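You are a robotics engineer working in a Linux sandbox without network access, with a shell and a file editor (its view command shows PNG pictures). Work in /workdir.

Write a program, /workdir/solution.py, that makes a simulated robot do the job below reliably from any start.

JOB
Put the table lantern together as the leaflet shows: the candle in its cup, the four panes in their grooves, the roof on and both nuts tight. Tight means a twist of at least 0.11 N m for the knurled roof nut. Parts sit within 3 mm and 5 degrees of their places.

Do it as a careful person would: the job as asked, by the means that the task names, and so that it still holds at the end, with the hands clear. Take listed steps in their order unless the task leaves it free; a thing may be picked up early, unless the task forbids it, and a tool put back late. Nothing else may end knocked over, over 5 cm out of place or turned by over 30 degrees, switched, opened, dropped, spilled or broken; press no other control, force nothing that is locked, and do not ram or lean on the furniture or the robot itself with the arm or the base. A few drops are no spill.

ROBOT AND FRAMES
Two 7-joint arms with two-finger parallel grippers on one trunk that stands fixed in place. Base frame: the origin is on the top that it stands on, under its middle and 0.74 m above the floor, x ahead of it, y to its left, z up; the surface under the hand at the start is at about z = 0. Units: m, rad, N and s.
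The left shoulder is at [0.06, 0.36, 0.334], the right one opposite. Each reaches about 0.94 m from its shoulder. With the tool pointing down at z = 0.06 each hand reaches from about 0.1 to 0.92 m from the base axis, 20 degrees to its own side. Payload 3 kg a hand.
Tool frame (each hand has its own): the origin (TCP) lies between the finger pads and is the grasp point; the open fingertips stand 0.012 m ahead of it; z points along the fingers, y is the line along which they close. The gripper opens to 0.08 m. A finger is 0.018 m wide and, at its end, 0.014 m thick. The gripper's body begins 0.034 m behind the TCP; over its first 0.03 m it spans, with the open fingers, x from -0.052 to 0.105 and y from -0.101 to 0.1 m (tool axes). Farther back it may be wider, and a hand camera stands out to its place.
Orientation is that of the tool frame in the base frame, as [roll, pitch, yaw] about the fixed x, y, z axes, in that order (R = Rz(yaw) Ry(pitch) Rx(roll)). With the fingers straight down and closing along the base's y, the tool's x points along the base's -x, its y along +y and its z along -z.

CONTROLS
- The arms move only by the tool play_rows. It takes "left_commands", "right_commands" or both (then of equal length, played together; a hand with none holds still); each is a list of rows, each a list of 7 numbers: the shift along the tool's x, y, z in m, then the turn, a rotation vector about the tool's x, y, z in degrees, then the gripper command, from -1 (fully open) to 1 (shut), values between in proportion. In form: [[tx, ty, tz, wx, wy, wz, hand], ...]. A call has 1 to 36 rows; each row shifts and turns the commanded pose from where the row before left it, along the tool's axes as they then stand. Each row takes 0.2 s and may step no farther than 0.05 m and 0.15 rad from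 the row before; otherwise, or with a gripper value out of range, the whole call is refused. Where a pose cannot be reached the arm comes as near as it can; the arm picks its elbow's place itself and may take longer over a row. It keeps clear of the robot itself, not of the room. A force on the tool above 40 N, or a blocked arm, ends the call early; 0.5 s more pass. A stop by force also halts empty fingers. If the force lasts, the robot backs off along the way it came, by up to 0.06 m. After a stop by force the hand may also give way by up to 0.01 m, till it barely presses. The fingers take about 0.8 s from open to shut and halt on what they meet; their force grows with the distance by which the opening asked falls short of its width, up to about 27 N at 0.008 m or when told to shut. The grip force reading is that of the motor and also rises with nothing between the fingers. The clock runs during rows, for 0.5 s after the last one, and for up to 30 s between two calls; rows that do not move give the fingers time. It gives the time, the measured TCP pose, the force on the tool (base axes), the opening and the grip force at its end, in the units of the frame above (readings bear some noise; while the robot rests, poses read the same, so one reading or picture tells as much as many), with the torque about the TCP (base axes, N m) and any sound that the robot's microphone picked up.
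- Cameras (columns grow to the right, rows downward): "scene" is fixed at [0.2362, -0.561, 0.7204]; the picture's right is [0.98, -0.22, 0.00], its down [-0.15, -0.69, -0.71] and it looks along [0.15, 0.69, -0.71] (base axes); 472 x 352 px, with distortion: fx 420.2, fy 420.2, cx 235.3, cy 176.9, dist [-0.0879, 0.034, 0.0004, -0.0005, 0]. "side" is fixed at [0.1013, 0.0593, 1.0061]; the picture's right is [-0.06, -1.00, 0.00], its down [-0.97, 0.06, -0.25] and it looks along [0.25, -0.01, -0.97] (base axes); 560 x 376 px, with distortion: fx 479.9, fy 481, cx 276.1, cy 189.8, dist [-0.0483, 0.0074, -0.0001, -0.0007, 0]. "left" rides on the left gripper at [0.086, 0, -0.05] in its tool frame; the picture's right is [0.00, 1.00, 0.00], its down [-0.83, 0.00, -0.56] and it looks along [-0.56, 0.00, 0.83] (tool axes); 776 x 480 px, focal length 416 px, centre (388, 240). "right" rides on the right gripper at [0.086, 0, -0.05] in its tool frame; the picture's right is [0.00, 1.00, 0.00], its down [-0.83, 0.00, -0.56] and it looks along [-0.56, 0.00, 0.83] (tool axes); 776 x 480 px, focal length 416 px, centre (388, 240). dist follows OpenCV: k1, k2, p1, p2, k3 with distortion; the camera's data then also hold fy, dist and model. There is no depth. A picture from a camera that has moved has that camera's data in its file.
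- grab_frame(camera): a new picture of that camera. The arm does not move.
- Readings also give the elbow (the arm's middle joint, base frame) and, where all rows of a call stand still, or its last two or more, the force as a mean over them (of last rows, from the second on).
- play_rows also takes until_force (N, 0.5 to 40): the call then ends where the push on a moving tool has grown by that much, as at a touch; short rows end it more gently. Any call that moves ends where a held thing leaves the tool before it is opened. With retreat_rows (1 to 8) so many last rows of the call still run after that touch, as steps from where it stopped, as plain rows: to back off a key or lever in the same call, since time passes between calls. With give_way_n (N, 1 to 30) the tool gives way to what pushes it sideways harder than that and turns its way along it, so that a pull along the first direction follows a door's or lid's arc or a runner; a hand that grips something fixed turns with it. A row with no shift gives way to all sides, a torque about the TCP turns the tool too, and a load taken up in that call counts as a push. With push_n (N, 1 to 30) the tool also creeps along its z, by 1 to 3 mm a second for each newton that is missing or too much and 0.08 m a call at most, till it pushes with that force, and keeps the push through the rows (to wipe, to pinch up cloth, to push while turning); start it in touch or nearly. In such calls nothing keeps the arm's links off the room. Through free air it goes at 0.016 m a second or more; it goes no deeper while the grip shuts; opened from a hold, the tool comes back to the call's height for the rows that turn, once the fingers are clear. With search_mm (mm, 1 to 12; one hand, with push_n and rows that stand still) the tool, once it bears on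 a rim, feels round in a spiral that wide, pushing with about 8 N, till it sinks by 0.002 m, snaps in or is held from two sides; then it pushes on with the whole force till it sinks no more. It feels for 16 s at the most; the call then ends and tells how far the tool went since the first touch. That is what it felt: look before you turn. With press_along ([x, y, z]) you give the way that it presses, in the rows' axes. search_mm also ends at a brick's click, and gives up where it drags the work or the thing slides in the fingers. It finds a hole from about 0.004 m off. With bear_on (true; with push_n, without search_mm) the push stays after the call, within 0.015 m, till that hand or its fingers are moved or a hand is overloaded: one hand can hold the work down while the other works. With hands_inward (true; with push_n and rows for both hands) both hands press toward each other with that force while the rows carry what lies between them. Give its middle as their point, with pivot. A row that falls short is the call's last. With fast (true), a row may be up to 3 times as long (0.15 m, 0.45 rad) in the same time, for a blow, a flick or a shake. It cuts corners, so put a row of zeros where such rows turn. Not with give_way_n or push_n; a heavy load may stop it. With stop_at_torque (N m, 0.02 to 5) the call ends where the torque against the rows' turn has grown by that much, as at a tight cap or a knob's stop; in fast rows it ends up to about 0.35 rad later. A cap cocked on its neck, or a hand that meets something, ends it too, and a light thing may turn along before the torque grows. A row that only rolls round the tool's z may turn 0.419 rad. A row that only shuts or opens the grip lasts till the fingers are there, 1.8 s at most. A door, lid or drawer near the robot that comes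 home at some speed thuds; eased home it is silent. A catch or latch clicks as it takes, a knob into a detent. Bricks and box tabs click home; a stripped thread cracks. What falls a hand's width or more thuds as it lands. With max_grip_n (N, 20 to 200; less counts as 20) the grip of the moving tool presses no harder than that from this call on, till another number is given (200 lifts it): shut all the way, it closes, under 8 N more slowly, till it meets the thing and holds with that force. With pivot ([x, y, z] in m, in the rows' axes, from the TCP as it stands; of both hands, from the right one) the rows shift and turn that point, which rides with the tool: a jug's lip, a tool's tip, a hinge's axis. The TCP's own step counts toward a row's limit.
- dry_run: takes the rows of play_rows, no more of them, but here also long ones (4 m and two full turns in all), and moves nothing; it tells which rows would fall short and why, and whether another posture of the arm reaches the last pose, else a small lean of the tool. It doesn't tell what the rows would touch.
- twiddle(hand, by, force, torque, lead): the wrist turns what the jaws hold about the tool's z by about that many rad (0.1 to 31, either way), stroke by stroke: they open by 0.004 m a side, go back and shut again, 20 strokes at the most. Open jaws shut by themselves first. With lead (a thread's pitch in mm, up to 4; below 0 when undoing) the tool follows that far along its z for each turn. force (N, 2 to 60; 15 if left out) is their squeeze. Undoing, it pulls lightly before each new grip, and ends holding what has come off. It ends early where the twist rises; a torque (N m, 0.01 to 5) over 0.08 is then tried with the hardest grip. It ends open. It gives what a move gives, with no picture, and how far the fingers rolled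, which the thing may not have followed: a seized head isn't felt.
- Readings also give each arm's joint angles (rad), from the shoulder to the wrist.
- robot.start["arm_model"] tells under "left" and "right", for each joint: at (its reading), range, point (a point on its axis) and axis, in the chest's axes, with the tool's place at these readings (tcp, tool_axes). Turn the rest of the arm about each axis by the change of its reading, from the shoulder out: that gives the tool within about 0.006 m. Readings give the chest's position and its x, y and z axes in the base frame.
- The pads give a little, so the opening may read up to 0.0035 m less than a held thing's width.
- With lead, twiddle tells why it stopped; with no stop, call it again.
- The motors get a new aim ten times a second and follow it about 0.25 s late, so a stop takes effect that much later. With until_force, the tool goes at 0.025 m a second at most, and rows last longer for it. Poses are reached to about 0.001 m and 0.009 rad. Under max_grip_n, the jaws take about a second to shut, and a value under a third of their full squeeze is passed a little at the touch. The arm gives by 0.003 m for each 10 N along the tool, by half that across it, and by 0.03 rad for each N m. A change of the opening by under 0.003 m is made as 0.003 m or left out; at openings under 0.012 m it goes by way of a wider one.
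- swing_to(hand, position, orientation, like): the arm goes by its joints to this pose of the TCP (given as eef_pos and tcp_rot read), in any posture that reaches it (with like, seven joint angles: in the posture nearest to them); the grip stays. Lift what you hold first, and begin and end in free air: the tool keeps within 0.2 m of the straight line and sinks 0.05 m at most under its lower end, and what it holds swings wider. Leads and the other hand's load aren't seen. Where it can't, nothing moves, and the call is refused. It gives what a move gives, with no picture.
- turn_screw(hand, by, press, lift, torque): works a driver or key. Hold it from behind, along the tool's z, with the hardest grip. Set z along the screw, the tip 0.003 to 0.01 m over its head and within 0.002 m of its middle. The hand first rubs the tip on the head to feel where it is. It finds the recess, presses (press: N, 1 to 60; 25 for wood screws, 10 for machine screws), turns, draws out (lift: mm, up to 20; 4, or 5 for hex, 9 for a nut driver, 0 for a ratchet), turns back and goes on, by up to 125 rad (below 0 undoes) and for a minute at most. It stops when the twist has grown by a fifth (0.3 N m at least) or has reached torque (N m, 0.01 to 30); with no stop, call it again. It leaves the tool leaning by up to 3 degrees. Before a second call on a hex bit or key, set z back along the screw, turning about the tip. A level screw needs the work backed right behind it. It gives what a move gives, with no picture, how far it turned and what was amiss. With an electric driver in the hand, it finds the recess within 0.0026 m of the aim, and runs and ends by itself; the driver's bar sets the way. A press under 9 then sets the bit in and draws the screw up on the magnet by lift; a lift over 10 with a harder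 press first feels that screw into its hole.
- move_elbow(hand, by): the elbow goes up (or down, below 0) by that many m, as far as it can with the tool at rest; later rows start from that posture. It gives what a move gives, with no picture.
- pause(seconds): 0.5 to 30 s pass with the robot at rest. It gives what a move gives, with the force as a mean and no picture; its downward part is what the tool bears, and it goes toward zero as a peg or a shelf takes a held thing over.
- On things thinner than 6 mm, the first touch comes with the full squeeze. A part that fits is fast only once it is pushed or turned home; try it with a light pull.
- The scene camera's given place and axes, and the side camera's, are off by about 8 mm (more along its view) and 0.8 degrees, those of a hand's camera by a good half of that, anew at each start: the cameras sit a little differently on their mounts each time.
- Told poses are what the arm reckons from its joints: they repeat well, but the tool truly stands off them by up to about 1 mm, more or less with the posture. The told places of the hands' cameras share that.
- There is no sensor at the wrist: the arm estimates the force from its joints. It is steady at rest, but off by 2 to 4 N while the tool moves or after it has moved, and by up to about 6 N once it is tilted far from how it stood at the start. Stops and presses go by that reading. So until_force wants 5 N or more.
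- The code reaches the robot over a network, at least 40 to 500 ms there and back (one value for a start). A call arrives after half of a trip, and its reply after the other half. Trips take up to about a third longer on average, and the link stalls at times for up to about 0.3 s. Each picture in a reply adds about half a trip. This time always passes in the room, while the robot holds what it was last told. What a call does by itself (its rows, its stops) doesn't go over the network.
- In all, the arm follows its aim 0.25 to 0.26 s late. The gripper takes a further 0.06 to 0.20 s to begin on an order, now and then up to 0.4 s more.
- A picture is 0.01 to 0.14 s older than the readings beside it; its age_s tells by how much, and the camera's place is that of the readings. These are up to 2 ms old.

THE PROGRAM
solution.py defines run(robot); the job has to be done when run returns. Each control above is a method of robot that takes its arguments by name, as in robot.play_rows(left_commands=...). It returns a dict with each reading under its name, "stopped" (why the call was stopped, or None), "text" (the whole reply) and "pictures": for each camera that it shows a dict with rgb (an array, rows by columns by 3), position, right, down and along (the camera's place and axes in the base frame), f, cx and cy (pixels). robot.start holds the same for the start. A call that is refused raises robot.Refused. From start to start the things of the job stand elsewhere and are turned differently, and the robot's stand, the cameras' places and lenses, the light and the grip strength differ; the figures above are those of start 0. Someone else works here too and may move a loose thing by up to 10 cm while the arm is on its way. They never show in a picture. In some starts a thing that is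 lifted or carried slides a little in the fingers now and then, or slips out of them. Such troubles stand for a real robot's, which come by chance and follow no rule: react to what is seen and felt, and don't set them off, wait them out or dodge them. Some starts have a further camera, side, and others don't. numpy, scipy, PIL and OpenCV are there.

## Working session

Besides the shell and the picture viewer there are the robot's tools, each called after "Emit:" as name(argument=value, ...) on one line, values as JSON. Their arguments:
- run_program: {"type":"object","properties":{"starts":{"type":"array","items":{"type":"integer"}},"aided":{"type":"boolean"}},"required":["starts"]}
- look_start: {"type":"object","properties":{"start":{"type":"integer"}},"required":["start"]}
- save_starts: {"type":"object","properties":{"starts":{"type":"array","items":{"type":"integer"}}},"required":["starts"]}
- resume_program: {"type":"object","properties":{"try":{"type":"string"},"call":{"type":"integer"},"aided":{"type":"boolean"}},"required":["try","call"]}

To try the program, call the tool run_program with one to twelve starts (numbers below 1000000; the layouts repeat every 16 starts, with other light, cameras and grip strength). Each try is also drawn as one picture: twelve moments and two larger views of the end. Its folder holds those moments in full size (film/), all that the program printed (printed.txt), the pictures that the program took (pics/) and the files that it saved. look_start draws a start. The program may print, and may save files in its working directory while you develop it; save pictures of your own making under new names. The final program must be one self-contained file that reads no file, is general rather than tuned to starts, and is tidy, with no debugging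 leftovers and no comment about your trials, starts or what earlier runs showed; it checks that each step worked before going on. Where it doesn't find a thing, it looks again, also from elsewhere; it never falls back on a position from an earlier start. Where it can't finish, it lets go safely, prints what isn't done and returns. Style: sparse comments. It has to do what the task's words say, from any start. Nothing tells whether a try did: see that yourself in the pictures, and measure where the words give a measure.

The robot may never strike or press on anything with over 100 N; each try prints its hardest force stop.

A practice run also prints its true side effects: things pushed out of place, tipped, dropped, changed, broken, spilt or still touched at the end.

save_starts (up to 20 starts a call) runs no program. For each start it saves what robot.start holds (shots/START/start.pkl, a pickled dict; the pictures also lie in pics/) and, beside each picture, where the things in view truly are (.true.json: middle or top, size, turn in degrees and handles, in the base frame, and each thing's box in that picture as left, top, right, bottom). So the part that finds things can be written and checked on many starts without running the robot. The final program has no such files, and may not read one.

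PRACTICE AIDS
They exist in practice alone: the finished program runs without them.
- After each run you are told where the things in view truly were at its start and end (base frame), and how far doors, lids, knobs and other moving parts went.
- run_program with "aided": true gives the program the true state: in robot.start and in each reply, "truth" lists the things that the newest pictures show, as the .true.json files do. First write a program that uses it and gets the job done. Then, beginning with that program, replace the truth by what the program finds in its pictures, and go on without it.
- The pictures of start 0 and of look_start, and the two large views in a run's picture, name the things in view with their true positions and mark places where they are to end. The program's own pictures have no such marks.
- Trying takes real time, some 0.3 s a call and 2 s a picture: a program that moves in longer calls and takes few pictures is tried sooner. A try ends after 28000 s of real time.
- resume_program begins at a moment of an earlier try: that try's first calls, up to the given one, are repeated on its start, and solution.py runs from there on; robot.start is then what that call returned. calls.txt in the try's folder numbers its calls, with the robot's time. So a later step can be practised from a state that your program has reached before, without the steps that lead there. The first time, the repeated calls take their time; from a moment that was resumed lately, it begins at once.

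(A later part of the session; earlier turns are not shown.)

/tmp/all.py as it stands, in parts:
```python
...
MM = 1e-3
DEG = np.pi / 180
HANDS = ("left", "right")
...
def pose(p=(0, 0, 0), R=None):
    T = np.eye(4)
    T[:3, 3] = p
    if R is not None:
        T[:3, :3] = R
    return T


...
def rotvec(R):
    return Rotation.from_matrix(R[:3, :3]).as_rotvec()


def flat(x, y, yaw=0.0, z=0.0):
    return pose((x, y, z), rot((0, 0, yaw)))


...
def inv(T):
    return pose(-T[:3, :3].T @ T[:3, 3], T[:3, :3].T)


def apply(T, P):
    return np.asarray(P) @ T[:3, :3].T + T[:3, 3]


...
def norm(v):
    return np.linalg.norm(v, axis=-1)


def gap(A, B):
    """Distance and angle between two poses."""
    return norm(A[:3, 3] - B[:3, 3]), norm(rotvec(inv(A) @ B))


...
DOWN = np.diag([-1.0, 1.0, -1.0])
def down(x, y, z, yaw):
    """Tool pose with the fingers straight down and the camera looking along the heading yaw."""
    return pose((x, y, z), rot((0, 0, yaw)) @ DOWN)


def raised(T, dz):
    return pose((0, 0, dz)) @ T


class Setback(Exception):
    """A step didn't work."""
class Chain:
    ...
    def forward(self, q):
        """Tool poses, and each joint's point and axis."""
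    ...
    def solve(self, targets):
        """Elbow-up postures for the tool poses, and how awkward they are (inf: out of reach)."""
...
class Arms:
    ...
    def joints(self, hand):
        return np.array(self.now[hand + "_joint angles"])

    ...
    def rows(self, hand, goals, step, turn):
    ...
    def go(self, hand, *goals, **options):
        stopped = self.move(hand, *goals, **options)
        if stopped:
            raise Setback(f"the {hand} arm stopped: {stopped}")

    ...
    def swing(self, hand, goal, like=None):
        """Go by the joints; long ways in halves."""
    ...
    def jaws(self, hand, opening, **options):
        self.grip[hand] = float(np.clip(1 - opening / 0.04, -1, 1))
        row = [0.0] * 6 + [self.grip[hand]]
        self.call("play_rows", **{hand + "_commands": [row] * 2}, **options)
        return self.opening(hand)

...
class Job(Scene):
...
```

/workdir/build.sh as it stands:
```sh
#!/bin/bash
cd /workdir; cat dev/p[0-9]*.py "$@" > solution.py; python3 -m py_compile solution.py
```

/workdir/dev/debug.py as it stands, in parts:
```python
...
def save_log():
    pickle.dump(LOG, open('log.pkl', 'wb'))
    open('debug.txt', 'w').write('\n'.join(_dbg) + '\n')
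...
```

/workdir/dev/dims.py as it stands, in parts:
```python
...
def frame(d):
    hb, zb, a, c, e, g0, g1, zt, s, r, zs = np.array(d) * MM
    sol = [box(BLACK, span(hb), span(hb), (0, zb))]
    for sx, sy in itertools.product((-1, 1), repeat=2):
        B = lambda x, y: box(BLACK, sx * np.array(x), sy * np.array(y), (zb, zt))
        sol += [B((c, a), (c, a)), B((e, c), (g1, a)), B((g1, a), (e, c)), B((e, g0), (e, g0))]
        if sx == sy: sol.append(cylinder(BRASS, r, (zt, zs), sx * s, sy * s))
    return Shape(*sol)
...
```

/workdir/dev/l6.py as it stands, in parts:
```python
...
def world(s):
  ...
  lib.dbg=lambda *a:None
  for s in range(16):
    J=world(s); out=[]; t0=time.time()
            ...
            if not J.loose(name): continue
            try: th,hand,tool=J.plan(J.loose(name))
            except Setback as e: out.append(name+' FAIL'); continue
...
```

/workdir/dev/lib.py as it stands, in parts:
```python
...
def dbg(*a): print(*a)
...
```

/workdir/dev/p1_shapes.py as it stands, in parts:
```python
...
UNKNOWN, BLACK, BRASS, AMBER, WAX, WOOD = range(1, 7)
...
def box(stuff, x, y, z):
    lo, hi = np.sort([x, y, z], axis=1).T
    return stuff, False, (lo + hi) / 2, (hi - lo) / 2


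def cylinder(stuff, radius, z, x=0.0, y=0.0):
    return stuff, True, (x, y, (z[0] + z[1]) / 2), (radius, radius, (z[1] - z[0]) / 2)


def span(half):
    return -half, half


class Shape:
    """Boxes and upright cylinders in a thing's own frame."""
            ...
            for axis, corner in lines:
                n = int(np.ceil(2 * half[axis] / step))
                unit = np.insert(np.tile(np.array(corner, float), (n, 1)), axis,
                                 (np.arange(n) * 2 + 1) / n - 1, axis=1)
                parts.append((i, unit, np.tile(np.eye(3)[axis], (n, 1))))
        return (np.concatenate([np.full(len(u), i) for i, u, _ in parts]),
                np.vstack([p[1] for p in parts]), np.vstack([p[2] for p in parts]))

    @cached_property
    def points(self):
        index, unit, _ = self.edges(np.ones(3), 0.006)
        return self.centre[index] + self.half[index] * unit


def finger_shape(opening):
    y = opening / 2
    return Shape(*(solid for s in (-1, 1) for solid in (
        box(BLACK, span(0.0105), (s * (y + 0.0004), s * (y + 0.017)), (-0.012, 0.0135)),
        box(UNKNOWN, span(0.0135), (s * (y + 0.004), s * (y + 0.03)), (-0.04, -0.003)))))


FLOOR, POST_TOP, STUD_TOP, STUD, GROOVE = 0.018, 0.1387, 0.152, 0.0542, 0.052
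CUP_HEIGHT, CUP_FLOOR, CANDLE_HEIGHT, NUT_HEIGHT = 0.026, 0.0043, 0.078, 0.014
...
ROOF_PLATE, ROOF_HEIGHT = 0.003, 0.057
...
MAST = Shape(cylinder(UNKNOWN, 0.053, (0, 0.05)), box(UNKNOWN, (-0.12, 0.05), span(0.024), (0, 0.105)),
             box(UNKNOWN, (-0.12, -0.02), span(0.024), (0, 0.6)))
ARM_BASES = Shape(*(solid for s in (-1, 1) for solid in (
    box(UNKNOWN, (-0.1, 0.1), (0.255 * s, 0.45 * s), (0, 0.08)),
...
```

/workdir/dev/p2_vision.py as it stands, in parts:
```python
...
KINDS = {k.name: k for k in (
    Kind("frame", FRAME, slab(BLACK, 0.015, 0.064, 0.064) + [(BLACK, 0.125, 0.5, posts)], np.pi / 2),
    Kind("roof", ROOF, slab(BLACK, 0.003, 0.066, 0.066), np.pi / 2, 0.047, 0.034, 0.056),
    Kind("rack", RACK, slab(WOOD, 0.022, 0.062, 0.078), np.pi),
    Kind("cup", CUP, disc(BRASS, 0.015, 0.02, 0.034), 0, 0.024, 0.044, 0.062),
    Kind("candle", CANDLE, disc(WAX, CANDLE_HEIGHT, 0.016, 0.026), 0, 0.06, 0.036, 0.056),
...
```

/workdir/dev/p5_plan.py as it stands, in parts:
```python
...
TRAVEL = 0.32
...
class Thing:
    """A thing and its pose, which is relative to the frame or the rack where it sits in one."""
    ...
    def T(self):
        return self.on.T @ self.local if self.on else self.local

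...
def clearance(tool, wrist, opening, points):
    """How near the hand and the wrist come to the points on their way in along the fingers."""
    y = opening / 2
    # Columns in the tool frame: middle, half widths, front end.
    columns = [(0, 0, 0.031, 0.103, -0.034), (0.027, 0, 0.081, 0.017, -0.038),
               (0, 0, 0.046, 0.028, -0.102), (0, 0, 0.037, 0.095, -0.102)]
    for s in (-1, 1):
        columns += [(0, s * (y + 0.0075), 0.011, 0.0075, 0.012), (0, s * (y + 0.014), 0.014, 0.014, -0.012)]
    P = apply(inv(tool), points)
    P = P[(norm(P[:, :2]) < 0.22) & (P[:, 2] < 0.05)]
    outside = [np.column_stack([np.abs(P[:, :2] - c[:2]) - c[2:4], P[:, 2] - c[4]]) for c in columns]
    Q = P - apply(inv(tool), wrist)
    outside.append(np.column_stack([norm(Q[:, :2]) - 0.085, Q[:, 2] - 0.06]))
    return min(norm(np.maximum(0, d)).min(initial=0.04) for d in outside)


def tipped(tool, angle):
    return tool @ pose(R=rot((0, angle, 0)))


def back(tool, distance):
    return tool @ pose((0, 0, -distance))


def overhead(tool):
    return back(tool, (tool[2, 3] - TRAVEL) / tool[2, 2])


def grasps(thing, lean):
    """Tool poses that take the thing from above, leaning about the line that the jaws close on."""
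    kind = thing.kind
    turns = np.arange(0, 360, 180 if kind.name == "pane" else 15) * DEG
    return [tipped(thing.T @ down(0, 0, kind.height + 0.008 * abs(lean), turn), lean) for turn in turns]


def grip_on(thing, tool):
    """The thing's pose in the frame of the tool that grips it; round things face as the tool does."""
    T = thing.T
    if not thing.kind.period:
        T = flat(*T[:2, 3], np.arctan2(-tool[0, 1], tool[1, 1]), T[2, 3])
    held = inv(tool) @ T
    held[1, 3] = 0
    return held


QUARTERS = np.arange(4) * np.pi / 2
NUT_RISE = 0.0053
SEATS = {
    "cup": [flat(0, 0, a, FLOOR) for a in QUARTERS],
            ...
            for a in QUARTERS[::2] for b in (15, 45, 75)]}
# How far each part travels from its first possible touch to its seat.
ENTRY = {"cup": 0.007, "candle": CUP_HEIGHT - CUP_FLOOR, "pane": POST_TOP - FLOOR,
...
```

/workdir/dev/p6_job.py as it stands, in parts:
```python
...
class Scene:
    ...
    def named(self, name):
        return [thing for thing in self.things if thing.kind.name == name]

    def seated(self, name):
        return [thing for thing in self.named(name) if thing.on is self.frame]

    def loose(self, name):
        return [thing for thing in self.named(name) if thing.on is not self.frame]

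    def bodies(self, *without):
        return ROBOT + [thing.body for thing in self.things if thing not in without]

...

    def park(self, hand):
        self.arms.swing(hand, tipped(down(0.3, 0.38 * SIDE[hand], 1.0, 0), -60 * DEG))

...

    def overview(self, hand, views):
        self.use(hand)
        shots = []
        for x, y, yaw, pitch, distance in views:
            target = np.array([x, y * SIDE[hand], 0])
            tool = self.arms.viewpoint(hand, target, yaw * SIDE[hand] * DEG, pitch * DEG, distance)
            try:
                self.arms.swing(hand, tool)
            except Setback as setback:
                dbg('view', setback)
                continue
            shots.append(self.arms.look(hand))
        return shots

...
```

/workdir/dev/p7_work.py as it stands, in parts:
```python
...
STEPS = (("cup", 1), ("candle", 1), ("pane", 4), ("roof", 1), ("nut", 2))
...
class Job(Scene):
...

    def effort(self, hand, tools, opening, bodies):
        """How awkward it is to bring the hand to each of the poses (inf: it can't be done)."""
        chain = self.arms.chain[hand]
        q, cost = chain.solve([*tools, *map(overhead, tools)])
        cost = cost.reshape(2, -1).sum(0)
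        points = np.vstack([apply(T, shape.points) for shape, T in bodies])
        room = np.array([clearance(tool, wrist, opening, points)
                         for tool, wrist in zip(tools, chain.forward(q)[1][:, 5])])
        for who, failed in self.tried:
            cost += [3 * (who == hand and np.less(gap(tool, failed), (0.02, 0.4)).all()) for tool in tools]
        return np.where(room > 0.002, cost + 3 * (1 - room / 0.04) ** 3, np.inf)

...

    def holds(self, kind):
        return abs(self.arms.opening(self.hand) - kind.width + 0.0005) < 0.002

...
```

```bash
cd /workdir/dev && python3 - <<'EOF'
s=open('p1_shapes.py').read()
a=s.index("    @cached_property\n    def points"); b=s.index("def finger_shape")
s=s[:a]+'''    @cached_property
    def points(self):
        """Points on the walls of all solids."""
        walls = []
        for is_round, centre, half in zip(self.round, self.centre, self.half):
            a = np.linspace(0, 2 * np.pi, 8 * int(1 + 120 * half[:2].max()), endpoint=False)
            ring = np.column_stack([np.cos(a), np.sin(a), 0 * a])
            ring /= 1 if is_round else np.abs(ring).max(1)[:, None]
            walls += [centre + half * (ring + (0, 0, z)) for z in np.linspace(-1, 1, 2 + int(90 * half[2]))]
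        return np.vstack(walls)


'''+s[b:]
a=s.index("ARM_BASES")
s=s[:a]+'''ARM_FEET = Shape(*(solid for y in (-0.36, 0.36) for solid in (
    box(UNKNOWN, (-0.1, 0.08), (y - 0.1, y + 0.1), (0, 0.08)), cylinder(UNKNOWN, 0.075, (0, 0.1), 0.06, y),
    cylinder(UNKNOWN, 0.06, (0, 0.5), 0.06, y))))
SHOULDER = Shape(box(UNKNOWN, span(0.058), span(0.125), (0, 0.4)))
ROBOT = [(MAST, np.eye(4)), (ARM_FEET, np.eye(4))]


'''
open('p1_shapes.py','w').write(s)

s=open('p5_plan.py').read()
s=s.replace('''    columns = [(0, 0, 0.031, 0.103, -0.034), (0.027, 0, 0.081, 0.017, -0.038),
               (0, 0, 0.046, 0.028, -0.102), (0, 0, 0.037, 0.095, -0.102)]''','''    columns = [(0, 0, 0.023, 0.103, -0.034), (0, 0, 0.03, 0.098, -0.07), (0.027, 0, 0.081, 0.017, -0.038),
               (0, 0, 0.046, 0.026, -0.102), (0, -0.026, 0.038, 0.068, -0.102)]''')
a=s.index("def overhead"); b=s.index("def grip_on")
s=s[:a]+'''def overhead(tool):
    """The tool drawn back along the fingers to the travel height."""
    return back(tool, (tool[2, 3] - TRAVEL) / tool[2, 2])


def above(tool):
    return raised(tool, TRAVEL - tool[2, 3])


def grasps(thing):
    """Tool poses that take the thing from above, some leaning about the line the jaws close on."""
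    turns, leans = ((0, 180), (0, 18)) if thing.kind.name == "pane" else (range(0, 360, 15), (0, -18, 18, 32))
    return [tipped(thing.T @ down(0, 0, thing.kind.height + abs(lean) * 0.00012, turn * DEG), lean * DEG)
            for lean in leans for turn in turns]


'''+s[b:]
a=s.index("SEATS = {"); b=s.index("# How far each")
s=s[:a]+'''# Per kind its seats in the frame, and per seat the ways in which the part may face.
SEATS = {
    "cup": [[flat(0, 0, a, FLOOR) for a in QUARTERS]],
    "candle": [[flat(0, 0, a, FLOOR + CUP_FLOOR) for a in QUARTERS]],
    "pane": [[flat(0, 0, a) @ flat(0, GROOVE, b, FLOOR) for b in QUARTERS[::2]] for a in QUARTERS],
    "roof": [[flat(0, 0, a, POST_TOP) for a in QUARTERS[::2]]],
    "nut": [[flat(0, 0, a) @ flat(-STUD, -STUD, b * DEG, POST_TOP + ROOF_PLATE + NUT_RISE)
             for b in (15, 45, 75)] for a in QUARTERS[::2]]}
'''+s[b:]
open('p5_plan.py','w').write(s)

s=open('p6_job.py').read()
a=s.index("    def park("); b=s.index("    def overview")
s=s[:a]+'''    def bearing(self, hand, T):
        """Direction from the shoulder to a pose."""
        x, y = T[:2, 3] - self.arms.chain[hand].shoulder[:2]
        return float(np.clip(np.arctan2(y, x), -1.3, 1.3))

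    def park(self, hand, facing=0.0):
        """Raise the arm out of the way, with the narrow side of its shoulder facing that way."""
        chain = self.arms.chain[hand]
        turn = facing * chain.axes[0, 2]
        q = np.array([turn, -0.3, -turn * chain.axes[0, 2] * chain.axes[2, 2], 0.9, 0, 1.0, 0])
        if np.abs(self.arms.joints(hand) - q).max() > 0.15:
            self.arms.swing(hand, chain.forward(q[None])[0][0], q)

    def use(self, hand, target=None):
        other = HANDS[hand == "left"]
        near = target is not None and norm((target[:3, 3] - self.arms.chain[other].shoulder)[:2]) < 0.28
        if near or self.hand == other:
            self.park(other, self.bearing(other, target) if near else 0.0)
        self.hand = hand

'''+s[b:]
open('p6_job.py','w').write(s)

s=open('p7_work.py').read()
a=s.index("    def effort("); b=s.index("    def holds")
s=s[:a]+'''    def effort(self, hand, tools, opening, bodies, way=above):
        """How awkward it is to bring the hand to each of the poses (inf: it can't be done)."""
        chain = self.arms.chain[hand]
        q, cost = chain.solve([*tools, *map(way, tools)])
        cost = cost.reshape(2, -1).sum(0) + 4 * np.abs([tool[2, 0] for tool in tools])
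        shoulders = [(SHOULDER, flat(*self.arms.chain[h].shoulder[:2], self.bearing(h, tools[0]))) for h in HANDS]
        points = np.vstack([apply(T, shape.points) for shape, T in bodies + shoulders])
        points = points[np.min([norm(points[:, :2] - tool[:2, 3]) for tool in tools], axis=0) < 0.3]
        for i, (tool, wrist) in enumerate(zip(tools, chain.forward(q)[1][:, 5])):
            room = clearance(tool, wrist, opening, points) if np.isfinite(cost[i]) else 0
            cost[i] += 3 * (1 - room / 0.04) ** 3 if room > 0.002 else np.inf
            cost[i] += 3 * sum(who == hand and np.less(gap(tool, failed), (0.02, 0.25)).all()
                               for who, failed in self.tried)
        return cost

    def free_seats(self, name):
        return [seat for seat in SEATS[name]
                if all(gap(seat[0], part.local)[0] > 0.02 for part in self.seated(name))]

    def seating(self, hand, kind, holds):
        """Effort of seating a part: per way of holding it, per free seat, per way of facing."""
        seats = self.free_seats(kind.name)
        tools = [self.frame.T @ S @ inv(held) for held in holds for seat in seats for S in seat]
        return self.effort(hand, tools, kind.width + 0.008, self.bodies()).reshape(len(holds), len(seats), -1)

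    def plan(self, things):
        """The next thing, hand, grasp and seat, chosen so that the others stay feasible."""
        kind, seats, best = things[0].kind, self.free_seats(things[0].kind.name), {}
        pane = kind.name == "pane"
        for hand, thing in itertools.product(HANDS, things):
            tools = grasps(thing)
            around = self.bodies(thing, *([*things, *self.named("rack")] if pane else []))
            taking = self.effort(hand, tools, kind.opening, around, above if pane else overhead)
            holds, which = np.unique([grip_on(thing, tool).round(6) for tool in tools], axis=0, return_inverse=True)
            # What can't go straight to its seat can be set down and taken anew, except a pane.
            seating = np.minimum(self.seating(hand, kind, holds).min(2), np.inf if pane else 6)
            for j, cost in enumerate(taking + seating[which.ravel()].T + 0.8 * (hand != self.hand)):
                option = min(cost.min(), 99), thing, hand, tools[cost.argmin()], seats[j]
                best[thing, j] = min(best.get((thing, j), option), option, key=lambda o: o[0])
        pairings = [[best[pair] for pair in zip(things, order)]
                    for order in itertools.permutations(range(len(seats)))]
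        option = min(min(pairings, key=lambda p: sum(o[0] for o in p)), key=lambda o: o[0])
        if option[0] == 99:
            raise Setback(f"no hand can get at the {kind.name}")
        dbg('plan', kind.name, round(option[0], 2), option[2], option[3][:3, 3] * 1000, rotvec(option[3][:3, :3] @ DOWN) / DEG)
        return option[1:]

    def hover(self, tool):
        """Go to the pose, with the camera tipped further down where the arm allows."""
        poses = [tipped(tool, angle * DEG) for angle in (12 * (tool[2, 0] > -0.1), 0)]
        cost = self.arms.chain[self.hand].solve(poses)[1]
        self.arms.swing(self.hand, poses[int(cost[0] > cost[1] + 0.7)])

'''+s[b:]
open('p7_work.py','w').write(s)
s=open('l6.py').read()
a=s.index("            try: th,hand")
s=s[:a]+'''            try: th,hand,tool,seat=J.plan(J.loose(name))
            except Setback as e: out.append(name+' FAIL'); continue
            J.things.remove(th); held=grip_on(th,tool); j=[x is seat for x in J.free_seats(name)].index(True); c=J.seating(hand,th.kind,[held])[0,j]; seat=seat[c.argmin()]; c=c.min()
            tk=J.effort(hand,[tool],th.kind.opening,J.bodies(th.on,*(J.loose("pane") if name=="pane" else [])),above if name=='pane' else overhead)[0]
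            lean=-np.arcsin(tool[2,0])/DEG
            out.append(f"{name[:3]} {hand[0]} {tk:.1f}+{c:.1f}"+(f" L{lean:.0f}" if abs(lean)>1 else ''))
            J.hand=hand; J.things.append(Thing(th.kind,seat,J.frame))
    print(s,' | '.join(out),f'{time.time()-t0:.0f}s')
'''
s=s.replace("for s in range(16):","for s in map(int,sys.argv[1:]) if sys.argv[1:] else range(16):")
open('l6.py','w').write(s)
EOF
python3 - <<'EOF'
import sys; sys.path.insert(0,'/workdir/dev')
from l6 import *
J=world(0); c=J.arms.chain['right']; print(c.axes, tipped(down(0,0,0,0),18*DEG)[2,0])
for f in (0,0.8,1.3):
    q=np.array([[f*c.axes[0,2],-0.3,-f*c.axes[2,2],0.9,0,1.0,0]]); T,p,_=c.forward(q); print(T[0,:3,3],T[0,:3,2],p[0,3],p[0,5])
print(c.solve(tipped(down(0.3, -0.38, 1.0, 0), -60 * DEG)))
EOF
(python3 l6.py 0 1 2 3 4 5 6 7 > /tmp/a.txt & sleep 1; python3 l6.py 8 9 10 11 12 13 14 15 > /tmp/b.txt; wait); cat /tmp/a.txt /tmp/b.txt
```

```text
[[ 0.    0.    1.  ]
 [-0.2   0.98  0.  ]
 [-0.03 -0.01  1.  ]
 [-0.29  0.96 -0.  ]
 [ 0.79  0.24 -0.57]
 [-0.29  0.96  0.  ]
 [ 0.    0.   -1.  ]] 0.30901699437494745
[ 0.4  -0.36  1.11] [ 1.    0.   -0.03] [ 0.05 -0.36  0.66] [ 0.19 -0.36  1.02]
[ 0.47 -0.51  1.06] [ 0.99  0.05 -0.11] [ 0.08 -0.43  0.65] [ 0.26 -0.5   0.99]
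[ 0.56 -0.55  0.99] [ 0.97  0.08 -0.23] [ 0.12 -0.45  0.64] [ 0.34 -0.54  0.95]
(array([[ 0.01, -0.53, -0.05,  1.01,  0.01,  1.61, -0.03]]), array([0.4]))
0 cup r 0.4+2.0 | can l 0.0+0.3 | pan l 0.0+1.1 | pan r 0.1+1.1 | pan r 0.3+1.1 | pan r 0.9+1.1 | roo r 0.5+0.0 | nut r 0.5+1.4 | nut r 4.0+2.7 L18 14s
1 cup r 0.0+1.9 | can l 0.2+0.3 | pan l 0.7+1.1 | pan l 0.9+1.1 | pan l 0.9+1.1 | pan r 2.4+2.7 L-18 | roo r 0.0+0.6 | nut r 0.0+1.7 | nut FAIL 15s
2 cup r 2.5+1.6 | can r 0.0+0.6 | pan l 0.2+1.1 | pan l 0.2+1.1 | pan l 0.6+1.1 | pane FAIL | roo l 0.2+0.0 | nut l 0.2+1.4 | nut l 3.9+2.6 L18 12s
3 cup l 1.1+1.4 | can l 0.3+0.3 | pan r 0.3+1.6 | pan r 0.8+1.6 | pan l 1.8+1.1 | pan l 1.9+1.1 | roo l 0.0+0.0 | nut l 0.2+1.4 | nut l 0.7+1.4 12s
4 cup l 0.2+1.4 | can l 0.0+0.3 | pan r 0.2+1.5 | pan r 0.7+1.6 | pan r 0.0+5.2 | pane FAIL | roo l 0.0+0.0 | nut l 0.0+1.4 | nut l 1.9+2.6 L18 11s
5 cup r 0.0+1.4 | can r 0.0+0.3 | roo r 0.0+0.0 | nut r 0.0+1.4 | nut r 0.0+1.4 6s
6 cup l 0.1+1.4 | can r 0.0+1.0 | pan r 0.1+1.2 | pan r 0.0+1.4 | pan r 0.0+4.8 | pan l 1.7+2.8 L-18 | roo l 0.0+0.0 | nut l 0.2+1.4 | nut r 0.0+1.7 9s
7 cup l 2.2+1.4 | can r 0.4+inf | pan r 0.3+1.1 | pan r 0.0+1.7 | pan r 0.9+1.1 | pan l 0.1+1.1 | roo l 0.9+0.0 | nut r 0.0+1.6 | nut r 3.5+2.8 L18 13s
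8 cup r 0.4+1.5 | can r 0.0+0.5 | pan l 0.1+1.1 | pan l 0.2+1.1 | pan l 0.4+1.1 | pane FAIL | roo r 0.0+0.1 | nut r 0.0+1.5 | nut r 0.1+1.6 11s
9 cup r 0.4+1.4 | can r 0.2+0.3 | roo r 0.1+0.0 | nut r 0.2+1.4 | nut r 0.2+1.4 6s
10 cup l 1.9+1.4 | can l 2.4+0.3 | pan l 0.0+1.1 | pan l 0.2+1.1 | pan l 0.2+1.1 | pan l 0.6+1.1 | roo l 1.1+0.0 | nut l 2.3+2.6 L18 | nut FAIL 13s
11 cup r 0.4+1.8 | can r 0.1+0.8 | pan r 0.5+1.1 | pan r 0.2+1.6 | pan l 0.9+1.1 | pan l 1.6+2.9 L-18 | roo r 0.0+0.5 | nut r 0.3+1.5 | nut FAIL 11s
12 cup r 1.1+1.4 | can r 0.0+0.4 | pan l 0.0+1.1 | pan l 0.0+1.1 | pan l 0.0+1.1 | pan l 0.8+1.1 | roo l 0.4+0.0 | nut r 0.0+1.4 | nut r 1.7+2.8 L18 13s
13 cup r 1.2+1.4 | can r 0.0+0.4 | pan l 0.0+1.1 | pan l 0.0+1.1 | pan l 0.0+1.1 | pan l 0.4+1.1 | roo l 0.2+0.0 | nut r 0.0+1.4 | nut r 3.4+2.8 L18 12s
14 cup r 1.2+1.4 | can r 0.0+0.3 | pan r 0.0+1.1 | pan r 0.2+1.1 | pan r 0.6+1.1 | pan l 0.0+1.1 | roo r 1.0+0.0 | nut r 1.1+1.4 | nut l 1.2+1.4 12s
15 cup l 1.2+1.4 | can l 0.6+0.3 | pan l 0.0+1.1 | pan l 0.0+1.1 | pan l 0.0+1.1 | pan l 0.0+1.1 | roo r 0.0+0.0 | nut r 0.1+1.4 | nut r 0.1+1.4 10s
```

```bash
cd /workdir/dev && sed -i 's/for angle in (12 \* (tool\[2, 0\] > -0.1), 0)/for angle in (12, 0)/' p7_work.py && sed -i 's/q = np.array(\[turn, -0.3, -turn \* chain.axes\[0, 2\] \* chain.axes\[2, 2\], 0.9, 0, 1.0, 0\])/q = np.array([facing, -0.35, -facing, 0.8, 0, 1.3, 0])/; /turn = facing \* chain.axes/d' p6_job.py && cat > l9.py <<'EOF'
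from l6 import *
def why(J,hand,tools,opening,bodies,way,labels):
    c=J.arms.chain[hand]; q,cost=c.solve(tools); c2=c.solve([way(t) for t in tools])[1]; W=c.forward(q)[1][:,5]
    sh=[(SHOULDER, flat(*J.arms.chain[h].shoulder[:2], J.bearing(h, tools[0]))) for h in HANDS]
    names={id(k.shape):n for n,k in KINDS.items()}; names.update({id(MAST):'mast',id(ARM_FEET):'feet',id(SHOULDER):'shoulder'})
    out=[]
    for t,w,a,b,l in zip(tools,W,cost,c2,labels):
        if np.isinf(a+b): out.append(f'{l}:IK{int(np.isinf(a))}{int(np.isinf(b))}'); continue
        r=[(clearance(t,w,opening,apply(T,s.points)),names[id(s)]) for s,T in bodies+sh]
        out.append(f"{l}:{a+b:.1f} "+','.join(f'{n[:4]}{x*1000:.0f}' for x,n in r if x<0.006))
    print(hand[0],' | '.join(out))
def finish(J,upto):
    for name,count in STEPS:
        if name==upto: break
        for th,seat in zip(J.loose(name),SEATS[name]): th.local=seat[0]; th.on=J.frame
if __name__=='__main__':
  J=world(7); finish(J,'candle'); why(J,'right',[J.frame.T@S@down(0,0,.06,0) for S in SEATS['candle'][0]],0.044,J.bodies(),above,range(4))
  for s in (2,8,4):
    J=world(s); finish(J,'pane'); print('layout',s)
    for p in J.loose('pane')[:1]+J.loose('pane')[-1:]:
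        print(p.T[:2,3]*1000)
        for hand in HANDS: why(J,hand,grasps(p),0.024,J.bodies(*J.loose('pane'),p.on),above,range(4))
  for s,xy in ((1,(.226,-.229)),(10,(.17,-.062)),(11,(-.006,.078))):
    J=world(s); finish(J,'nut'); print('layout',s)
    n=min(J.loose('nut'),key=lambda t:norm(t.T[:2,3]-xy)); n.local=flat(*n.T[:2,3])
    for hand in HANDS:
        why(J,hand,grasps(n)[::2],0.036,J.bodies(n),overhead,[f'{l}/{t}' for l in (0,-18,18,32) for t in range(0,360,30)])
EOF
python3 l9.py | sed 's/[-0-9\/]*:IK1[01] | //g'
```

```text
r 1:0.2 rack0,pane0 | 2:0.2 rack0,pane0 | 3:0.2 rack0,pane0
layout 2
[ 205.04 -316.47]
l 0:0.0 feet0,shou0 | 2:0.6 feet0,shou0 | 3:IK11
r 3:IK10
[ 320.96 -347.53]
l 0:0.6  | 3:IK11
r 3:3.5 
layout 8
[ 206.32 -307.46]
l 0:0.0 feet3,shou0 | 2:0.4 feet0,shou0 | 3:IK11
r 3:IK10
[ 321.68 -340.54]
l 0:0.4  | 2:IK01 | 3:IK11
r 3:3.1 
layout 4
[ 359.04 -367.09]
l 0:IK01 | 1:IK01 | 3:IK10
r 2:1.5  | 3:1.7 
[ 478.96 -362.91]
l 3:IK11
r 0:0.0  | 1:0.0  | 2:0.3  | 3:0.3 
layout 1
l 0/0:0.0 roof0,rack0,pane5,fram0 | 0/30:0.3 roof0,rack0,pane4,fram0 | 0/90:0.5 roof0,rack0,pane0,pane0,fram0 | 0/120:0.0 cup6,roof0,rack0,pane0,pane0,fram0 | 0/150:0.0 roof0,pane0,fram0 | 0/180:0.0 roof0,rack0,pane0,pane0,fram0 | 0/210:0.0 cand1,roof0,rack0,pane0,pane4,fram0 | 0/240:0.0 roof0,rack0,pane0,fram0 | 0/270:0.0 roof0,pane0,pane0,fram0 | 0/300:0.0 cup6,roof0,pane0,pane0,fram0 | 0/330:0.0 roof0,pane0,fram0 | -18/0:0.2 feet0,rack4,shou0 | -18/90:1.0 feet3,roof0,rack0,pane3,pane0,fram0,shou0 | -18/120:0.8 roof0,rack0,pane0,pane0,fram0 | -18/150:0.3 cand0,roof0,rack0,pane0,pane0,fram0 | -18/180:0.1 roof0,rack0,pane0,pane0,fram0 | -18/210:0.2 cup0,cand0,roof0,rack0,pane0,pane0,pane0,fram0 | -18/240:0.2 roof0,pane0,pane0,pane0,fram0 | -18/270:0.0 cand0,roof0,pane5,pane0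,pane0,fram0 | -18/300:0.0 roof0,pane0,fram0 | -18/330:0.2 mast0,roof0,pane0,shou4 | 18/0:0.1 roof0,rack0,pane0,pane0,fram0 | 18/30:0.2 roof0,rack0,pane0,pane0,pane0,fram0 | 18/60:1.6 roof0,pane0,pane0,pane0,fram0 | 18/90:IK01 | 18/120:0.0 roof0,rack0,pane0,fram0 | 18/150:0.2 mast0,roof0,pane0,shou4 | 18/180:0.2 feet0,roof0,rack4,pane0,pane0,fram0,shou0 | 18/210:0.1 feet0,roof0,rack0,pane0,pane4,fram0,shou0 | 18/240:0.3 feet0,roof0,rack0,pane0,shou0 | 18/270:0.8 feet3,roof3,rack0,pane3,pane0,fram0,shou0 | 18/300:0.8 roof0,rack0,pane0,pane0,fram0 | 18/330:0.3 cand0,roof0,rack0,pane0,pane0,fram0 | 32/0:0.6 cand4,roof0,rack0,pane3,pane0,pane0,fram0 | 32/30:0.5 cand0,roof0,rack0,pane0,pane0,pane0,fram0 | 32/60:1.1 cand0,roof0,pane0,pane0,pane0,fram0 | 32/90:IK01 | 32/120:0.6 mast0,roof0,rack0,pane3,pane0,fram0 | 32/150:0.7 mast0,roof3,pane3,shou0 | 32/180:0.5 feet0,roof0,pane0,pane0,fram0,shou0 | 32/210:0.6 feet0,roof0,rack0,pane0,pane4,fram0,shou0 | 32/240:IK01 | 32/270:IK01 | 32/300:IK01 | 32/330:IK01
r -18/0:IK01 | -18/60:IK01 | -18/90:IK01 | -18/120:3.4 roof0,rack0,pane0,pane0,fram0 | -18/150:2.0 cand0,roof0,rack0,pane0,pane0,fram0 | -18/180:1.9 roof0,rack0,pane0,pane0,fram0 | -18/240:2.1 roof0,pane0,pane0,pane0,fram0 | -18/270:IK01 | -18/300:IK01 | -18/330:IK01 | 18/0:1.9 roof0,rack0,pane0,pane0,fram0 | 18/30:2.2 roof0,rack0,pane0,pane0,fram0 | 18/60:2.0 roof0,pane0,pane0,fram0 | 18/90:1.9 cand0,roof0,rack2,pane0,pane0,fram0 | 18/120:2.4 roof0,rack0,pane0,fram0 | 18/150:4.3 roof0,pane0,shou4 | 18/180:IK01 | 18/210:IK01 | 18/240:IK01 | 18/270:IK01 | 18/300:3.4 roof0,rack0,pane0,pane0,fram0 | 18/330:2.0 cand0,roof0,rack0,pane0,pane0,fram0 | 32/0:0.7 cand4,roof0,rack0,pane0,pane0,fram0 | 32/30:0.5 cand0,roof0,rack0,pane0,pane0,pane0,fram0 | 32/60:0.6 cand0,roof0,pane0,pane0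,pane0,fram0 | 32/90:1.0 cup2,cand0,roof0,pane0,pane0,pane0,fram0 | 32/120:1.7 mast0,roof0,rack0,pane3,pane0,fram0 | 32/150:3.3 mast0,roof3,pane3,shou0 | 32/180:IK01 | 32/270:5.1 feet3,rack0,fram3,shou0 | 32/300:2.2 roof0,rack0,pane0,pane0,fram0 | 32/330:1.3 cup0,cand0,roof0,rack0,pane0,pane0,fram0
layout 10
l 0/0:0.0 roof0,pane0,pane0,fram0 | 0/30:0.4 cand2,roof0,pane0,pane0,fram0 | 0/90:0.4 roof0,pane0,pane0,fram0 | 0/120:0.0 roof0,pane0,pane0,fram0 | 0/150:0.0 cand0,roof0,pane0,pane0,fram0 | 0/180:0.0 roof0,pane0,pane0,fram0 | 0/210:0.0 cand2,roof0,pane0,pane0,fram0 | 0/240:0.0 cup5,cand0,roof0,pane0,pane0,fram0 | 0/270:0.0 roof0,pane0,pane0,fram0 | 0/300:0.0 roof0,pane0,pane0,fram0 | 0/330:0.0 roof0,pane0,pane0,fram0 | -18/0:1.1 mast0,pane3,fram0 | -18/90:0.1 cand0,roof0,pane0,pane0,fram0 | -18/120:0.0 roof0,pane0,pane0,pane0,fram0 | -18/150:0.1 cup0,cand0,roof0,pane5,pane0,pane0,fram0 | -18/180:0.2 roof0,pane0,pane0,pane0,fram0 | -18/210:0.5 cup0,cand0,roof0,pane0,pane0,fram0 | -18/240:0.4 cup6,cand0,roof0,pane0,pane0,fram0 | -18/270:0.8 roof0,pane1,fram0 | -18/300:0.8 roof4,fram0 | -18/330:0.4 mast0,roof6,pane6,fram0 | 18/0:0.2 roof0,pane0,pane0,fram0 | 18/30:0.5 cup0,cand0,roof0,pane0,pane0,fram0 | 18/60:1.8 cup6,cand0,roof0,pane0,pane0,fram0 | 18/90:IK01 | 18/120:0.8 roof0,pane0,fram0 | 18/150:0.4 mast0,roof0,pane0,pane0,fram0 | 18/180:0.5 mast0,roof0,pane0,pane2,fram0 | 18/210:0.2 mast0,roof0,pane0,fram3 | 18/240:0.1 cup0,cand0,roof0,pane0,pane0,fram0 | 18/270:0.0 cand0,roof0,pane0,pane0,fram0 | 18/300:0.0 roof0,pane0,pane0,fram0 | 18/330:0.1 roof0,pane0,pane0,fram0 | 32/0:0.4 cand0,roof0,pane5,pane0,pane0,fram0 | 32/30:1.0 cup0,cand0,roof0,pane0,pane0,pane0,fram0 | 32/60:2.4 cand0,roof0,pane0,pane0,fram0 | 32/90:IK01 | 32/120:IK01 | 32/150:2.4 mast0,roof0,pane0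,pane0,fram0 | 32/180:1.0 mast0,roof0,pane0,pane2,fram0 | 32/210:0.4 mast0,roof0,pane0,fram2,shou0 | 32/240:0.1 feet0,cup0,cand0,roof0,pane2,pane0,pane0,fram0,shou0 | 32/270:0.3 feet0,cup1,cand0,roof0,pane0,pane0,pane5,fram0,shou0 | 32/300:0.3 cand0,roof0,pane4,pane0,pane0,pane0,fram0 | 32/330:0.1 cand0,roof0,pane0,pane0,pane0,fram0
r 0/0:0.7 roof0,pane0,pane0,fram0 | 0/30:0.7 cand2,roof0,pane0,pane0,fram0 | 0/60:0.7 cup5,cand0,roof0,pane0,pane0,fram0 | 0/90:0.7 roof0,pane0,pane0,fram0 | 0/120:0.7 roof0,pane0,pane0,fram0 | 0/150:0.7 cand0,roof0,pane0,pane0,fram0 | 0/180:0.7 roof0,pane0,pane0,fram0 | 0/210:0.7 cand2,roof0,pane0,pane0,fram0 | 0/240:0.7 cup5,cand0,roof0,pane0,pane0,fram0 | 0/270:1.1 roof0,pane0,pane0,fram0 | 0/300:IK01 | 0/330:0.7 roof0,pane0,pane0,fram0 | -18/0:2.2 mast0,roof1,pane3,fram0 | -18/90:IK01 | -18/120:3.0 roof0,pane0,pane0,pane0,fram0 | -18/150:1.3 cup0,cand0,roof0,pane5,pane0,pane0,fram0 | -18/180:0.6 roof0,pane0,pane0,pane0,fram0 | -18/210:0.2 cup0,cand0,roof0,pane0,pane0,fram0 | -18/240:0.1 cup6,cand0,roof0,pane0,pane0,fram0 | -18/270:0.2 roof0,pane1,fram0 | -18/300:IK01 | -18/330:IK01 | 18/0:0.6 roof0,pane0,pane0,fram0 | 18/30:0.2 cup0,cand0,roof0,pane0,pane0,fram0 | 18/60:0.1 cup6,cand0,roof0,pane0,pane0,fram0 | 18/90:0.1 roof0,pane1,fram0 | 18/120:0.3 roof0,pane0,fram0 | 18/150:0.8 mast0,roof0,pane0,pane0,fram0 | 18/180:1.7 mast0,roof0,pane0,pane2,fram0 | 18/210:4.0 roof0,pane0,fram3 | 18/270:IK01 | 18/300:3.0 roof0,pane0,pane0,fram0 | 18/330:1.3 roof0,pane0,pane0,fram0 | 32/0:0.4 cand0,roof0,pane5,pane0,pane0,fram0 | 32/30:0.1 cup0,cand0,roof0,pane0,pane0,pane0,fram0 | 32/60:0.0 cand0,roof0,pane0,pane0,fram0 | 32/90:0.0 fram0 | 32/120:0.2 mast3,roof0,pane0,fram0 | 32/150:0.7 mast0,roof0,pane0,pane0,fram0 | 32/180:1.6 mast0,roof0,pane0,pane2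,fram0 | 32/210:IK01 | 32/270:IK01 | 32/300:3.0 cand0,roof0,pane4,pane0,pane0,pane0,fram0 | 32/330:1.2 cand0,roof0,pane0,pane0,pane0,fram0
layout 11
l 0/0:1.4 mast0 | 0/30:IK01 | 0/60:1.4 mast0 | 0/90:1.4 mast0 | 0/120:1.4 mast0 | 0/150:1.4 mast0 | 0/180:1.4 mast0 | 0/210:1.4 mast0 | 0/240:1.4 mast0 | 0/270:1.4 mast0 | 0/300:1.4 mast0 | 0/330:1.4 mast0 | -18/0:IK01 | -18/30:IK01 | -18/60:0.3 mast0 | -18/90:0.3 mast0 | -18/120:0.5 mast0 | -18/150:0.9 mast0 | -18/180:1.9 mast0 | -18/210:4.0 mast0 | -18/240:IK01 | -18/300:IK01 | -18/330:2.0 mast0 | 18/0:1.9 mast0 | 18/30:4.0 mast0 | 18/60:IK01 | 18/90:IK01 | 18/120:IK01 | 18/150:2.0 mast0 | 18/180:1.0 mast0 | 18/210:0.5 mast0 | 18/240:0.3 mast0 | 18/270:0.3 mast0 | 18/300:0.5 mast0 | 18/330:0.9 mast0 | 32/0:1.5 mast0 | 32/30:3.8 mast0 | 32/60:IK01 | 32/90:IK01 | 32/120:IK01 | 32/150:1.9 mast0 | 32/180:0.7 mast0 | 32/210:0.2 mast0 | 32/240:0.0 mast0 | 32/270:0.0 mast0 | 32/300:0.2 mast0 | 32/330:0.7 mast0
r 0/0:0.0 mast0 | 0/30:0.0 mast0 | 0/60:0.0 mast0 | 0/90:0.0 mast0 | 0/120:0.0 mast0 | 0/150:0.0 mast0 | 0/180:0.0 mast0 | 0/210:0.0 mast0 | 0/240:0.0 mast0 | 0/270:0.0 mast0 | 0/300:1.1 mast0 | -18/30:0.5 mast0 | -18/60:0.4 mast0 | -18/90:0.8 mast0 | -18/120:0.6 mast0 | -18/150:0.4 mast0 | -18/180:0.4 mast0 | -18/210:0.2 mast0 | -18/240:0.1 mast0 | -18/270:0.0 mast0,feet0,shou0 | -18/300:0.3 mast0 | 18/0:0.4 mast0 | 18/30:0.2 mast0 | 18/60:0.1 mast0 | 18/90:0.0 mast0 | 18/120:0.0 mast0 | 18/150:0.1 mast0 | 18/180:0.3 mast0 | 18/210:0.5 mast0 | 18/240:0.4 mast0 | 18/270:0.8 mast0 | 18/300:IK01 | 18/330:1.2 mast0 | 32/0:0.8 mast0 | 32/30:0.3 mast0 | 32/60:0.2 mast0,feet0,shou0 | 32/90:0.4 mast0,feet0,shou0 | 32/120:0.3 mast0,shou0 | 32/150:0.1 mast0 | 32/180:0.5 mast0 | 32/210:1.2 mast0 | 32/240:3.0 mast0 | 32/270:IK01 | 32/300:IK01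 | 32/330:1.8 mast0
```

```bash
cd /workdir/dev && python3 - <<'EOF'
import sys; sys.path.insert(0,'/workdir/dev')
from l6 import *
J=world(8)
for h in HANDS:
    c=J.arms.chain[h]; print(h,c.limits[6],c.at)
    for y in (-105,0,75,94,140,180):
        q,k=c.solve(down(0.206,-0.307 if h=='left' else 0.1,0.112,y*DEG)); print(y,q[0],k)
EOF
cat > t8.py <<'EOF'
def run(robot):
    J = Job(robot); A = J.arms
    def dry(hand, *goals):
        t = robot.dry_run(**{hand + '_commands': A.rows(hand, goals, 0.25, 1.0)})['text']
        return 'ok' if 'fall short' not in t else t[:420]
    try:
        for hand in HANDS:
            A.go(hand, raised(A.aim[hand], 0.15)); J.park(hand)
        for r in (0.3, 0.28, 0.26, 0.24):
            T = down(0.06 + r * 0.8, -0.36 + r * 0.6, 0.32, 0)
            A.swing('right', T)
            print(r, A.joints('right'), [dry('right', raised(T, z - 0.32))[:60] for z in (0.125, 0.042, 0.0155)])
        print(dry('right', raised(T, -0.2)))
        for f in (20, 50):
            J.park('right', f * DEG); print(A.joints('right'))
            A.swing('left', down(0.25, -0.29, 0.32, -106 * DEG)); A.jaws('left', 0.024)
            for x, y in ((206, -307), (205, -316), (213, -284), (212, -293), (220, -307), (235, -307)):
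                T = down(x * MM, y * MM, 0.32, -106 * DEG)
                print(f, x, y, dry('left', T, raised(T, -0.208))[:200])
            J.park('left')
        A.swing('left', down(0.1, 0.12, 0.32, -90 * DEG)); A.jaws('left', 0.03)
        for lean in (0, -9, -18):
          for yaw in (-75, -90, -105):
            T = tipped(down(-0.006, 0.078, 0.017, yaw * DEG), lean * DEG)
            print(lean, yaw, dry('left', overhead(T), T)[:200])
    except Setback as e:
        dbg(e); print(e)
    finally:
        save_log()
EOF
cd ..; ./build.sh dev/debug.py dev/t8.py
```

```text
left [-3.65  2.08] [ 0.42 -0.1   0.08  2.11  0.01  1.12  0.5 ]
-105 [ 1.36  0.68 -0.    1.67 -0.    0.8  -0.48] [0.]
0 [ 1.36  0.68 -0.    1.67 -0.    0.8   1.36] [0.]
75 [ 1.36  0.68 -0.    1.67 -0.    0.8  -3.62] [inf]
94 [ 1.36  0.68 -0.    1.67 -0.    0.8  -3.29] [0.01]
140 [ 1.36  0.68 -0.    1.67 -0.    0.8  -2.48] [0.]
180 [ 1.36  0.68 -0.    1.67 -0.    0.8  -1.79] [0.]
right [-3.65  2.08] [ 0.09 -0.27  0.15  2.48  0.05  0.94  0.2 ]
-105 [ 1.26  0.22  0.    2.46 -0.    0.47 -3.19] [0.]
0 [ 1.26  0.22 -0.    2.46 -0.    0.47  1.26] [0.]
75 [ 1.26  0.22  0.    2.46 -0.    0.47 -0.05] [0.]
94 [ 1.26  0.22  0.    2.46 -0.    0.47 -0.38] [0.]
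140 [ 1.26  0.22 -0.    2.46 -0.    0.47 -1.18] [0.]
180 [ 1.26  0.22 -0.    2.46 -0.    0.47 -1.88] [0.]
```

Emit:
run_program(starts=[8])

```text
start 8: the program ran to its end; ended at 58 s after 58 calls; force stops 0; side effects: none; picture: runs/022_start8/film.png
truly, at the start (base frame, m): candle cup middle [0.393, 0.065, 0.013], turned 112.0 degrees; lantern candle middle [0.383, 0.187, 0.039], turned 58.0 degrees; amber pane middle [0.205, -0.307, 0.065], turned -106.0 degrees; amber pane middle [0.243, -0.318, 0.065], turned -106.0 degrees; amber pane middle [0.282, -0.329, 0.065], turned -106.0 degrees; amber pane middle [0.324, -0.341, 0.065], turned -106.0 degrees; lantern roof middle [0.259, 0.128, 0.029], turned -83.0 degrees; knurled roof nut middle [0.099, 0.107, 0.007], turned -94.0 degrees; knurled roof nut middle [0.238, 0.319, 0.007], turned -159.0 degrees; leaflet middle [0.656, -0.01, 0.133], turned -98.0 degrees; lantern frame middle [0.336, -0.098, 0.076], turned -85.0 degrees; pane rack middle [0.264, -0.324, 0.013], turned -106.0 degrees
truly, at the end (base frame, m): candle cup middle [0.393, 0.065, 0.013], turned 112.0 degrees; lantern candle middle [0.383, 0.187, 0.039], turned 58.0 degrees; amber pane middle [0.205, -0.307, 0.065], turned -106.0 degrees; amber pane middle [0.243, -0.318, 0.065], turned -106.0 degrees; amber pane middle [0.282, -0.329, 0.065], turned -106.0 degrees; amber pane middle [0.324, -0.341, 0.065], turned -106.0 degrees; lantern roof middle [0.259, 0.128, 0.029], turned -83.0 degrees; knurled roof nut middle [0.099, 0.107, 0.007], turned -94.0 degrees; knurled roof nut middle [0.238, 0.319, 0.007], turned -159.0 degrees; lantern frame middle [0.336, -0.098, 0.076], turned -85.0 degrees
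 here; it does with the tool turned by [0.07, 0.
50 213 -284 ok
50 212 -293 left hand would fall short: row 2 (row 2: the arm would meet the robot's body; short by 0.006 m and 0.0 rad; no clear posture reaches the last pose from here; it does with the tool turned by [0.07, 0.
50 220 -307 left hand would fall short: row 2 (row 2: the arm would meet the robot's body; short by 0.006 m and 0.0 rad; no clear posture reaches the last pose from here; it does with the tool turned by [0.07, 0.
50 235 -307 left hand would fall short: row 2 (row 2: the arm would meet the robot's body; short by 0.004 m and 0.0 rad; no clear posture reaches the last pose from here; it does with the tool turned by [0.07, 0.
0 -75 left hand would fall short: row 3 (row 3: the arm would meet the robot's body; short by 0.033 m and 0.0 rad; no clear posture reaches the last pose from here; it does with the tool turned by [-0.14, -
0 -90 left hand would fall short: row 3 (row 3: the arm would meet the robot's body; short by 0.033 m and 0.0 rad; no clear posture reaches the last pose from here; it does with the tool turned by [-0.192, 
0 -105 left hand would fall short: row 3 (row 3: the arm would meet the robot's body; short by 0.033 m and 0.0 rad; no clear posture reaches the last pose from here; it does with the tool turned by [-0.227, 
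-9 -75 left hand would fall short: row 2, 3 (row 2: joint 2, 4 at its end (1 is at the shoulder); short by 0.068 m and 0.0 rad; no clear posture reaches the last pose from here; it does with the tool turned 
-9 -90 left hand would fall short: row 2, 3 (row 2: joint 2, 4 at its end (1 is at the shoulder); short by 0.087 m and 0.0 rad; another posture of the arm reaches the last pose)
-9 -105 left hand would fall short: row 2, 3 (row 2: joint 2, 4 at its end (1 is at the shoulder); short by 0.092 m and 0.0 rad; no clear posture reaches the last pose from here; it does with the tool turned 
-18 -75 left hand would fall short: row 1, 2, 3 (row 1: joint 1, 2, 4 at its end (1 is at the shoulder); short by 0.024 m and 0.07 rad; another posture of the arm reaches the last pose)
-18 -90 left hand would fall short: row 1, 2, 3 (row 1: the arm would meet the robot's body; short by 0.051 m and 0.14 rad; no clear posture reaches the last pose from here; it does with the tool turned by [0
-18 -105 left hand would fall short: row 1, 2, 3 (row 1: joint 2, 4 at its end (1 is at the shoulder); short by 0.035 m and 0.157 rad; another posture of the arm reaches the last pose)
```

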